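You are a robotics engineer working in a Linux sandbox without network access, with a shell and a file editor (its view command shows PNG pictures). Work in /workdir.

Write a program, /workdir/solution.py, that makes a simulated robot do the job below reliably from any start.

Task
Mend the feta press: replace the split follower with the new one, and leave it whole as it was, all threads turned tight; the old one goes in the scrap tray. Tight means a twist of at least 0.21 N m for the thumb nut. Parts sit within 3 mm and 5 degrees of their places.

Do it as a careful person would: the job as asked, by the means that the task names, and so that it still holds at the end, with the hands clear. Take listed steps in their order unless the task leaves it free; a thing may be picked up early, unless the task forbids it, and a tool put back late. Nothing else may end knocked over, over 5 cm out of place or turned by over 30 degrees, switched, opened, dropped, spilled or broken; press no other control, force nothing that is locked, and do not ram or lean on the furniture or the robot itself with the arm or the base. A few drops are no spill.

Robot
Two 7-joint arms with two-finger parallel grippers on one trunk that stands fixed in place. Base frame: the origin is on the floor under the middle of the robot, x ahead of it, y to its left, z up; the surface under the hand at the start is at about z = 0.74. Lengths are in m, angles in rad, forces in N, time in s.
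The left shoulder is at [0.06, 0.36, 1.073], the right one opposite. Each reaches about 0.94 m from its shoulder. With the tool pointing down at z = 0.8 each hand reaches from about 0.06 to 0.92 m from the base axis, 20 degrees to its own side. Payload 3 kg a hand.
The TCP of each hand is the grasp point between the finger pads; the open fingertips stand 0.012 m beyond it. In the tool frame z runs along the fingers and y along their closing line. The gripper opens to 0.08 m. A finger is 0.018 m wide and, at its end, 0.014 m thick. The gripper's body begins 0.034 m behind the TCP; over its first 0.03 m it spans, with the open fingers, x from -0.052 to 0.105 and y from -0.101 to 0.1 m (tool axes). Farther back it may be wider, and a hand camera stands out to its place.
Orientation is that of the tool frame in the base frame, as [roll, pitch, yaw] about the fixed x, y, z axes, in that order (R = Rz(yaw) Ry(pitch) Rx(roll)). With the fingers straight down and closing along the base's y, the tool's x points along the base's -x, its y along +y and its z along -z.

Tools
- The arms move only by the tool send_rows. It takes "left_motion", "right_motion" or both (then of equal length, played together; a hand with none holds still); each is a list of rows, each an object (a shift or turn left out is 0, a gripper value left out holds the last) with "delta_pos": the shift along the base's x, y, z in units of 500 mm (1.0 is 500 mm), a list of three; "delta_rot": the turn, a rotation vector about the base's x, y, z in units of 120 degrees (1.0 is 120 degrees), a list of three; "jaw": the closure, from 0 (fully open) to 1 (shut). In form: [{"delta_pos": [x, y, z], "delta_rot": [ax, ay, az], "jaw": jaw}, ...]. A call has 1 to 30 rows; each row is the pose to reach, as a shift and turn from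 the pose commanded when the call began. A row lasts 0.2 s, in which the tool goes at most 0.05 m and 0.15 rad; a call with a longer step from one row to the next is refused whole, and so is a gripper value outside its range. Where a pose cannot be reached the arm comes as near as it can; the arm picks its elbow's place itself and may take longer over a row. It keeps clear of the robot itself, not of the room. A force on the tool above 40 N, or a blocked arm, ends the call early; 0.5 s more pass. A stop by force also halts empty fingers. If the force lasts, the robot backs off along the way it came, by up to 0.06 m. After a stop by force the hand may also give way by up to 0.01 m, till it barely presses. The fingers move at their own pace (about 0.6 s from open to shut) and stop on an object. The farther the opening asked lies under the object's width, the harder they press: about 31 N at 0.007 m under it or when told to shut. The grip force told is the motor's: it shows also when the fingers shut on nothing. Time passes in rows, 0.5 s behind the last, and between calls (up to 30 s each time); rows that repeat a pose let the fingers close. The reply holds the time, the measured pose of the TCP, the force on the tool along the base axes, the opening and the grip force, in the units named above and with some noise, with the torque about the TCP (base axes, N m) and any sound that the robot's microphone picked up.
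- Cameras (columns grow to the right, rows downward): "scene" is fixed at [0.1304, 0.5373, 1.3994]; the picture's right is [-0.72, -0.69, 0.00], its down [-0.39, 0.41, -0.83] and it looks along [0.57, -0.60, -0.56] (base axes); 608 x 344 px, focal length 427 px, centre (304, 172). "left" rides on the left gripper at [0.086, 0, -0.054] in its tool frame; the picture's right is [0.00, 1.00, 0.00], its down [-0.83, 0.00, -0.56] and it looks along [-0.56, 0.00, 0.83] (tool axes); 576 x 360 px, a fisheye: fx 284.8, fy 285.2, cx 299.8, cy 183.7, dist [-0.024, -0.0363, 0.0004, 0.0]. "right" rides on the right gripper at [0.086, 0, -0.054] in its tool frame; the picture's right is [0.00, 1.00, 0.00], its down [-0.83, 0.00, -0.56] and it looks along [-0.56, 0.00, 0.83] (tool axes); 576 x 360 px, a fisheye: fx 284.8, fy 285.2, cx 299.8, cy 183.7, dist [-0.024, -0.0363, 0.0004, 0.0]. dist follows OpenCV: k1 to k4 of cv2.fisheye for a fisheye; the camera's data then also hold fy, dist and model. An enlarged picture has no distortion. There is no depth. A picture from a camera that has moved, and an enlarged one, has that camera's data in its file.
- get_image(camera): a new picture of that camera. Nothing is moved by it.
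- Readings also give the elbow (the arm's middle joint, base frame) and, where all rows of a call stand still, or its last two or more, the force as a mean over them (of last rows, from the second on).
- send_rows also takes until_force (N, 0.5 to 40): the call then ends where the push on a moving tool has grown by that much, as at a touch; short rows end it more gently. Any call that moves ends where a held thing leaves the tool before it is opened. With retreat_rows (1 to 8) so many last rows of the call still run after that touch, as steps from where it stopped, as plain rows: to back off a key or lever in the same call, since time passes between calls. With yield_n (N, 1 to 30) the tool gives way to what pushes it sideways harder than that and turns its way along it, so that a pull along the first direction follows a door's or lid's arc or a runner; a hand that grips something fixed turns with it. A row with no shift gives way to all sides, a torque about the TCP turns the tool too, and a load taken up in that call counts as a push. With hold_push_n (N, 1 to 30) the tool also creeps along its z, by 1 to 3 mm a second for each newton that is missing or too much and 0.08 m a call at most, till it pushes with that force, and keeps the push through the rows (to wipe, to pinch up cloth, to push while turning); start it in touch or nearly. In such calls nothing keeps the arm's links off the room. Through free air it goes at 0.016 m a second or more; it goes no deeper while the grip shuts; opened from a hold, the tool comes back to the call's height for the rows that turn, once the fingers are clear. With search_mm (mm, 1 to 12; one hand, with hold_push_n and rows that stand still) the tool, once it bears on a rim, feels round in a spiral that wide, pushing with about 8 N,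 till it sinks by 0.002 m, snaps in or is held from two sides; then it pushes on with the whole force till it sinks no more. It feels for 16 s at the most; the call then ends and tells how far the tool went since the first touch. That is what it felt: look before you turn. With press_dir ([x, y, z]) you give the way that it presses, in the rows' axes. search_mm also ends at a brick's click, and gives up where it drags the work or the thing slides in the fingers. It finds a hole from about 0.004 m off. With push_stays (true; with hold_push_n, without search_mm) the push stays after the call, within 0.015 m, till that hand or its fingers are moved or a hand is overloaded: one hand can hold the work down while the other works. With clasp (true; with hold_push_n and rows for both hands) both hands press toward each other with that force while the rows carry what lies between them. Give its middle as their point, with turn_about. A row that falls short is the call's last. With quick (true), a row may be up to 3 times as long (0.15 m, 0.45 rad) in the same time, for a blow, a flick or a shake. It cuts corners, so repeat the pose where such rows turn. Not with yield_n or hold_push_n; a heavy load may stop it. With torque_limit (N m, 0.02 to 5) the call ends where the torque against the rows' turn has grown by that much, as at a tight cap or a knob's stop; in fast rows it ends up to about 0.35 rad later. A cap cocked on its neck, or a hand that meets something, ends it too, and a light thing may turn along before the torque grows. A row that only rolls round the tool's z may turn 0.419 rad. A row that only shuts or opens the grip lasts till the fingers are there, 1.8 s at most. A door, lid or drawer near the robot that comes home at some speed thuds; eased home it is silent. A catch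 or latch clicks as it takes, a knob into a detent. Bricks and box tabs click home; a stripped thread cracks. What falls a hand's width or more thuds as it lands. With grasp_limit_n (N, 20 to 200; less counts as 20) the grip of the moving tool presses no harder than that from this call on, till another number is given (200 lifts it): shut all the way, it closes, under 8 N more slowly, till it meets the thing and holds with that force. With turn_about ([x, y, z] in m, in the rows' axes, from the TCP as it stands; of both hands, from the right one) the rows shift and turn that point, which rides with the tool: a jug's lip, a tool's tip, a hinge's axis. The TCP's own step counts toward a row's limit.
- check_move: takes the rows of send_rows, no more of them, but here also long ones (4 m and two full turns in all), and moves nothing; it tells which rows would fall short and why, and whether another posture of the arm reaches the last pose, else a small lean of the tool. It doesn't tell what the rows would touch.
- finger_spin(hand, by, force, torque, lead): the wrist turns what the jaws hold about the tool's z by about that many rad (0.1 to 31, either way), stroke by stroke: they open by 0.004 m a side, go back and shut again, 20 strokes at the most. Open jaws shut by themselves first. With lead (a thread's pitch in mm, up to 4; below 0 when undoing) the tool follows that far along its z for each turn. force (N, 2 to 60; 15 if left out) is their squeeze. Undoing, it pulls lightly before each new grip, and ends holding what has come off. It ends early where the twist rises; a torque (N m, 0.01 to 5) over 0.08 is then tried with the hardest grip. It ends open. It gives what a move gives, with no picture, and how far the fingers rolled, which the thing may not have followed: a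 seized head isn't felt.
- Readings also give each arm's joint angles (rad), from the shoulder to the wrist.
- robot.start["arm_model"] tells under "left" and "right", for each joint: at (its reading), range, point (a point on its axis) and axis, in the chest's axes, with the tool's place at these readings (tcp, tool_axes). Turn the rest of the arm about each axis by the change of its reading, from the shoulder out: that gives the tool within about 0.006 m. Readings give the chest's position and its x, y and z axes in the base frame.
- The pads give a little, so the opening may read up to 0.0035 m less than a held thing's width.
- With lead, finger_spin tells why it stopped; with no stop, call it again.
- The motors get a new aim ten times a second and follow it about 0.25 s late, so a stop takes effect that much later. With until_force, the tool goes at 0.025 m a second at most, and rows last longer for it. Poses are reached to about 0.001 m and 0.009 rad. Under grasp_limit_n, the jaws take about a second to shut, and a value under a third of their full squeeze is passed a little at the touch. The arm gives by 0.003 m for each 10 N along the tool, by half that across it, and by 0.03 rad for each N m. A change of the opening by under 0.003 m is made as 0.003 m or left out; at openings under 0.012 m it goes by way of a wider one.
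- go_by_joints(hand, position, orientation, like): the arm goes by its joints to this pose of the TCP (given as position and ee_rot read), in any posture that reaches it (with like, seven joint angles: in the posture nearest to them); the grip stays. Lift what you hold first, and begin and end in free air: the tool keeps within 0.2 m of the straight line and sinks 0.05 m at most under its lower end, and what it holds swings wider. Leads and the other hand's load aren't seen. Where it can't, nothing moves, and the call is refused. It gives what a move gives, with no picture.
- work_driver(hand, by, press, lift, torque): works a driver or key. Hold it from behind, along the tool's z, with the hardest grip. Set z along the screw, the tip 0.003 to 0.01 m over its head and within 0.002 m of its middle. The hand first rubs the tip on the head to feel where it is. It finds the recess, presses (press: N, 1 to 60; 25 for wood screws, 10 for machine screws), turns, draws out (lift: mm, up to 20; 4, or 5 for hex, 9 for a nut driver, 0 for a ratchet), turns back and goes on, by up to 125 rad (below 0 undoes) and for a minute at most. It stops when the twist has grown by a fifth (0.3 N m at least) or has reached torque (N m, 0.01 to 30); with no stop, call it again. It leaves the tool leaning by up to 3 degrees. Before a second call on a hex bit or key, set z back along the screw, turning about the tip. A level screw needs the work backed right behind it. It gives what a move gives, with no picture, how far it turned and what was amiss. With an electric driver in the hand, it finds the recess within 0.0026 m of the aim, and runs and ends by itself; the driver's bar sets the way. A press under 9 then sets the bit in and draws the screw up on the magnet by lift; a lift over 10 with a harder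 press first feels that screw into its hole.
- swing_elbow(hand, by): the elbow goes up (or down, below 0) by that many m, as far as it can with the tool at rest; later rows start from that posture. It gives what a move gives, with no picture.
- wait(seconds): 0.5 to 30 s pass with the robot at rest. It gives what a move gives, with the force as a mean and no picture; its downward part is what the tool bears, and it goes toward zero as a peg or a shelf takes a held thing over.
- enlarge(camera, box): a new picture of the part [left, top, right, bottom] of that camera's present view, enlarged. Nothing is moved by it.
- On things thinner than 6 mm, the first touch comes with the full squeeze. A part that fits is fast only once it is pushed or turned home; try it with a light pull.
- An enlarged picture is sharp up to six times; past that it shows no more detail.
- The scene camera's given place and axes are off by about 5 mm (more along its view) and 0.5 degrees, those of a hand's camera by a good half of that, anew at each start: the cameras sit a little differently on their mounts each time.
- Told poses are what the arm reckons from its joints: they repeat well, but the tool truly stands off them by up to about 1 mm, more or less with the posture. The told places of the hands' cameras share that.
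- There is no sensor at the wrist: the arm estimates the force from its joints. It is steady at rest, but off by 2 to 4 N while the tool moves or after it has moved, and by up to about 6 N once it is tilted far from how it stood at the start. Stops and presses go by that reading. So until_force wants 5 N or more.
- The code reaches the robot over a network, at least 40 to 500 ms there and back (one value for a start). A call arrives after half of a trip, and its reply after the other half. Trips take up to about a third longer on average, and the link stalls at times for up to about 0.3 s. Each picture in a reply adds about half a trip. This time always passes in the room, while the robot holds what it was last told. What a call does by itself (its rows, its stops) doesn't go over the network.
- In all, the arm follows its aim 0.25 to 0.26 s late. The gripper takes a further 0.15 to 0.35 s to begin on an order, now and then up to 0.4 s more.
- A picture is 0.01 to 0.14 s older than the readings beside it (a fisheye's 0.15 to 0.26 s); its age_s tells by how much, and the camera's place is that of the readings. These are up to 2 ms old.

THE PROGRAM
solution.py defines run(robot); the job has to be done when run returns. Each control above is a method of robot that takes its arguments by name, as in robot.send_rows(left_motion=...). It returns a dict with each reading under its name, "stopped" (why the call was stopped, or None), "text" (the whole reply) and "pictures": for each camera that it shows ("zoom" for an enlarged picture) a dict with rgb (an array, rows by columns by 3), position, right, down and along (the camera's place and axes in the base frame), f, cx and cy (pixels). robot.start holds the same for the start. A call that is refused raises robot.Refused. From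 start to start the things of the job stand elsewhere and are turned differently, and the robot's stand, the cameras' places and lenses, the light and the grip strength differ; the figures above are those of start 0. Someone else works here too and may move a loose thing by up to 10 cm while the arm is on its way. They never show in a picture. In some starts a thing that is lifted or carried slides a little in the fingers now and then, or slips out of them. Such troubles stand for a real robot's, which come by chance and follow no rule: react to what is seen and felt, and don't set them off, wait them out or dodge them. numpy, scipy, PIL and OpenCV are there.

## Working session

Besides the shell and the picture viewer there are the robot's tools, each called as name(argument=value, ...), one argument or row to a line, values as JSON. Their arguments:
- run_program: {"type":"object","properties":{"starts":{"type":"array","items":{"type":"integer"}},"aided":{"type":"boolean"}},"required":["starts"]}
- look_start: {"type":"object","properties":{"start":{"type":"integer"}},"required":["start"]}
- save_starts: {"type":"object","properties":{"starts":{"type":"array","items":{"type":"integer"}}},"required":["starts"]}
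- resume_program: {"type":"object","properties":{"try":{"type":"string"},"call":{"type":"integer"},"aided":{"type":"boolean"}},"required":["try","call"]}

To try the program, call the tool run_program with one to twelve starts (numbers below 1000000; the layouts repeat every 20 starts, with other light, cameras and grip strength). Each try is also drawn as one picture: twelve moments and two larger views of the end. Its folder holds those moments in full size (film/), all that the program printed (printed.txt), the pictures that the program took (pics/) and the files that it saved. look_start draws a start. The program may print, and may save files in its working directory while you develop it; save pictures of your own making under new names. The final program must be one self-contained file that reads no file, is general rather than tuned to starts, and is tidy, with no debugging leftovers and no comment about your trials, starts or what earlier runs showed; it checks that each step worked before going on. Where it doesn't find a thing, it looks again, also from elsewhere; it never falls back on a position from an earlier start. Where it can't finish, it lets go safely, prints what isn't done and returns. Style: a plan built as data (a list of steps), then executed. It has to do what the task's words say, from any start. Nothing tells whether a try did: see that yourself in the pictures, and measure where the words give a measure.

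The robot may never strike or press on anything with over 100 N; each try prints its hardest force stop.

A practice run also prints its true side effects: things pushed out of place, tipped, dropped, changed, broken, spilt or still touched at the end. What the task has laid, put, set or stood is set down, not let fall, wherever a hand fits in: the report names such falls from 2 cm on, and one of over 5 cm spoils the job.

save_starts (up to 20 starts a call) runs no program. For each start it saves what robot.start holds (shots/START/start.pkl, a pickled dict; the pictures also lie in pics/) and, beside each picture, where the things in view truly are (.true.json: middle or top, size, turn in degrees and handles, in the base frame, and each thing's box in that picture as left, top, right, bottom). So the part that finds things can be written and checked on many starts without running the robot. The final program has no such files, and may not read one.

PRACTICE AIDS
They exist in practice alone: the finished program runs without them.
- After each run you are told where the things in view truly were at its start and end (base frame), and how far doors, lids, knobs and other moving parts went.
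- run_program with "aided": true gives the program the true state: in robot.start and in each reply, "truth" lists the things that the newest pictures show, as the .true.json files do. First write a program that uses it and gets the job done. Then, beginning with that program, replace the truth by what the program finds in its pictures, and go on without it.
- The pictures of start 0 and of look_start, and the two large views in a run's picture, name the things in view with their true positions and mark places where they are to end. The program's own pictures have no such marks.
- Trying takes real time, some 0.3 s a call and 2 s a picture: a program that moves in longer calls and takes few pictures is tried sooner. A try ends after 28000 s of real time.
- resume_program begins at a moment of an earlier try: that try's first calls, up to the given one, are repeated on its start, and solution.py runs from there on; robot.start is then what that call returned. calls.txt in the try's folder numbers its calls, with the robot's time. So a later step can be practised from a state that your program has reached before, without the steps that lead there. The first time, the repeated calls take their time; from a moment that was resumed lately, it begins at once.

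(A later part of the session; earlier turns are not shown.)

```bash
cd /workdir; grep -c "^DROP" runs/026_start*/printed.txt | awk -F: '{n+=$2} END {print n, "staged drops"}'; grep -l " CUT" runs/026_start*/log.txt | tr '\n' ' '; echo; echo "=== 152"; grep "STEP\|TROUBLE\|DROP\|HEARD\|GAUGE.*hoop" runs/026_start152/log.txt | cut -c1-150 | sed -n '/scrap split/,$p' | head -24; echo "=== 150"; grep "  #\|DROP\|HEARD" runs/026_start150/log.txt | cut -c1-150 | tail -9; echo "=== final file"; cmp solution.py runs/025_start66/solution.py && echo "identical to run 025"; python3 -c "import solution; print(len(solution.PLAN), 'steps')"; grep -n "open(\|pickle\|truth\|/workdir" solution.py; awk 'length>120' solution.py | wc -l
```

```text
46 staged drops
runs/026_start146/log.txt runs/026_start147/log.txt runs/026_start149/log.txt runs/026_start153/log.txt runs/026_start154/log.txt runs/026_start156/log.txt runs/026_start157/log.txt runs/026_start158/log.txt 
=== 152
 853.5 STEP scrap split follower
 859.6  GAUGE 106_l_hoop OK 0.96/0.88 w0.10 [606.7, 162.9, 769.0] d [-1.0, 0.3, 0.0] yaw 7.1 tilt 0.0  TRUE d[0.7, 0.9, 0.0] tilt 0
 863.3  GAUGE 108_l_hoop OK 0.92/0.76 w0.10 [606.7, 162.8, 769.0] d [0.1, -0.2, 0.0] yaw 7.1 tilt 0.0  TRUE d[0.7, 0.8, 0.0] tilt 0
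 873.7 DROP split follower [608.3, 172.1, 1020.8]
 873.7    HEARD ['heard: thud']
 877.2 TROUBLE Trouble('the split follower has slipped from the left hand') 
 877.2 STEP recover
 881.4  GAUGE 111_l_hoop OK 0.82/0.63 w0.11 [606.2, 163.9, 769.0] d [-0.5, 1.2, 0.0] yaw 7.1 tilt 0.0  TRUE d[1.2, 0.9, 0.0] tilt 0
 942.7 STEP scrap split follower
 974.2 STEP put_on new follower
 994.7 DROP new follower [658.6, -12.9, 1020.9]
 994.7    HEARD ['heard: thud']
 998.6 TROUBLE Trouble('the new follower has slipped from the left hand') 
 998.6 STEP recover
1068.4 STEP put_on new follower
1094.7  GAUGE 142_l_hoop OK 0.73/0.66 w0.02 [601.3, 165.5, 769.0] d [-4.9, 1.6, 0.0] yaw 7.1 tilt 0.0  TRUE d[278.3, -427.5, 29.0] tilt 0
1096.0  GAUGE 143_l_hoop OK 0.74/0.67 w0.02 [600.4, 166.1, 769.0] d [-0.8, 0.6, 0.0] yaw 7.1 tilt 0.0  TRUE d[277.4, -426.9, 29.0] tilt 0
1113.2  GAUGE 145_l_hoop FAIL 0.34/0.20 w0.20 [588.5, 161.1, 769.0] d [-11.9, -5.0, 0.0] yaw 7.1 tilt 0.0  TRUE d[265.5, -431.9, 29.0] tilt 0
1113.2 TROUBLE Trouble('the new follower does not sit in its place') 
1113.2 STEP recover
1117.7  GAUGE 146_l_hoop FAIL 0.35/0.25 w0.20 [589.6, 157.3, 769.0] d [-10.8, -8.8, 0.0] yaw 7.1 tilt 0.0  TRUE d[266.6, -435.7, 29.0] tilt 0
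1176.4 STEP put_on new follower
1193.1  GAUGE 158_l_hoop OK 0.73/0.63 w0.02 [599.6, 166.2, 769.0] d [-0.8, 0.1, 0.0] yaw 7.1 tilt 0.0  TRUE d[276.6, -426.8, 29.0] tilt 0
1210.5  GAUGE 160_l_hoop FAIL 0.33/0.22 w0.20 [588.3, 167.4, 769.0] d [-11.3, 1.2, 0.0] yaw 7.1 tilt 0.0  TRUE d[265.3, -425.6, 29.0] tilt 0
=== 150
 626.8   #358 r n10  [399.2, -307.9, 957.1] y-0.91 e [0.5, -0.8, 0.1] F [-0.2, 0.0, 0.1] Tz 0.13 w29.2 j7 2.00 
 628.2   #359 r n6  [398.8, -307.8, 890.1] y-0.90 e [0.0, 0.0, 0.0] F [-1.5, -0.9, -0.9] Tz 0.08 w29.2 j7 2.07 STOP the hand fell short of its aim
 630.8   #361 r n5  [397.7, -308.0, 1050.6] y-0.90 e [-1.1, -0.2, 0.6] F [-0.4, -0.6, 0.0] Tz 0.0 w29.2 j7 1.80 
 647.5   #383 r n22  [398.3, -308.0, 942.5] y-0.90 e [-0.5, -0.2, 0.8] F [-1.5, -0.5, 0.0] Tz 0.16 w29.2 j7 2.00 
 650.7   #384 r n22  [399.0, -308.3, 885.1] y-0.89 e [0.0, 0.0, 0.0] F [-2.3, 0.8, 1.0] Tz 0.13 w29.2 j7 2.07 STOP the hand fell short of its aim
 650.7    HEARD ['heard: thud']
 651.9   #385 r n0 o47 [398.9, -308.4, 885.0] y-0.89 e [-0.1, -0.1, -0.1] F [-1.9, 0.4, 1.5] Tz 0.09 w47.2 j7 2.07 
 653.2   #386 r n4  [398.4, -308.7, 927.5] y-0.89 e [-0.6, -0.4, 0.4] F [-1.8, -0.4, -0.4] Tz 0.05 w47.2 j7 1.96 
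 654.8   #387 r n5  [398.7, -308.7, 1049.7] y-0.89 e [-0.3, -0.4, -0.3] F [-0.8, -0.4, -1.1] Tz -0.09 w47.2 j7 1.79 
=== final file
identical to run 025
19 steps
0
```

View /workdir/runs/026_start152/film.png

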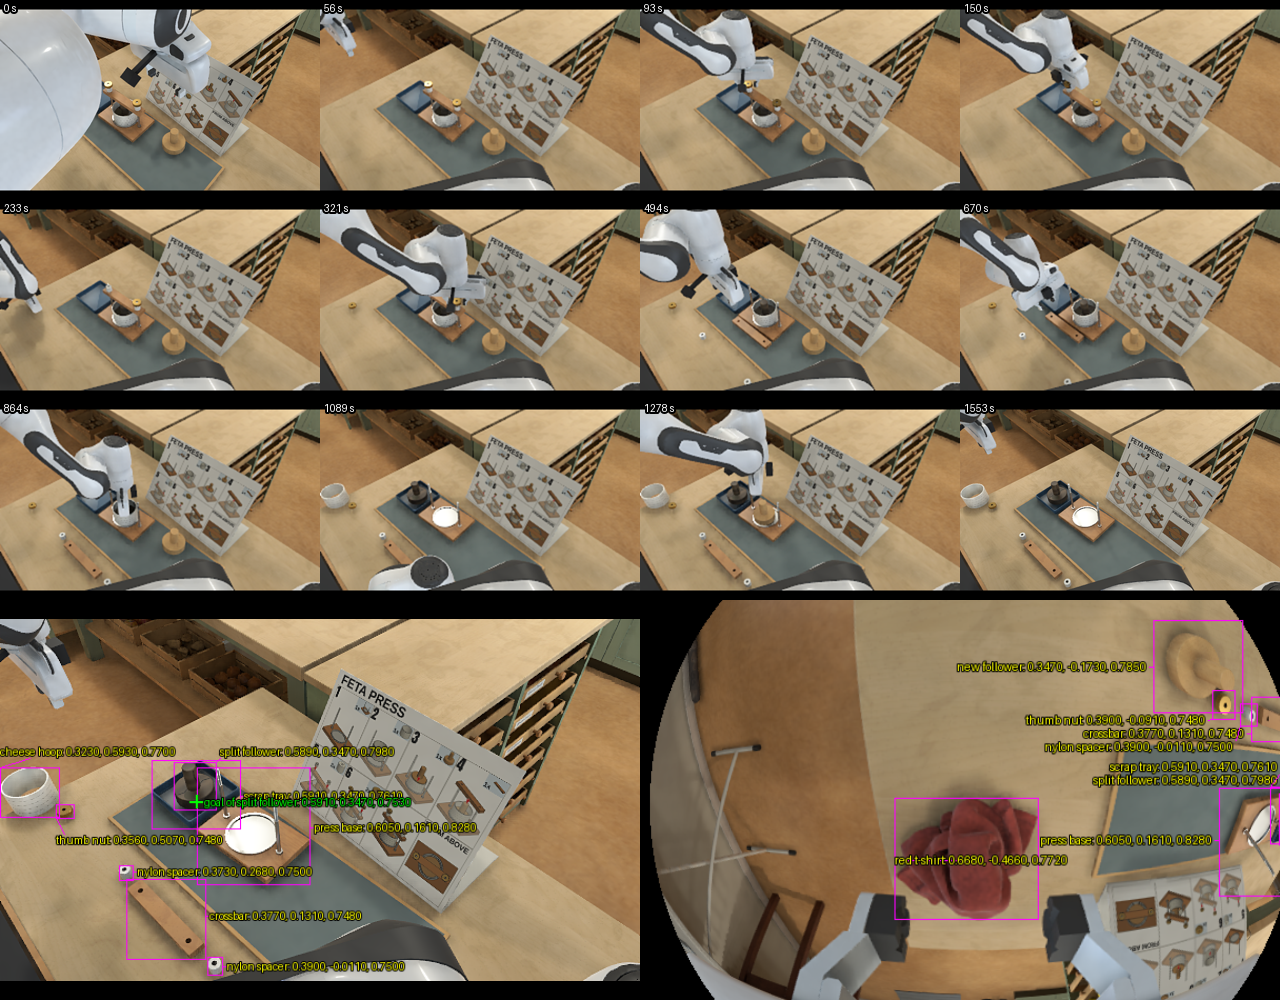

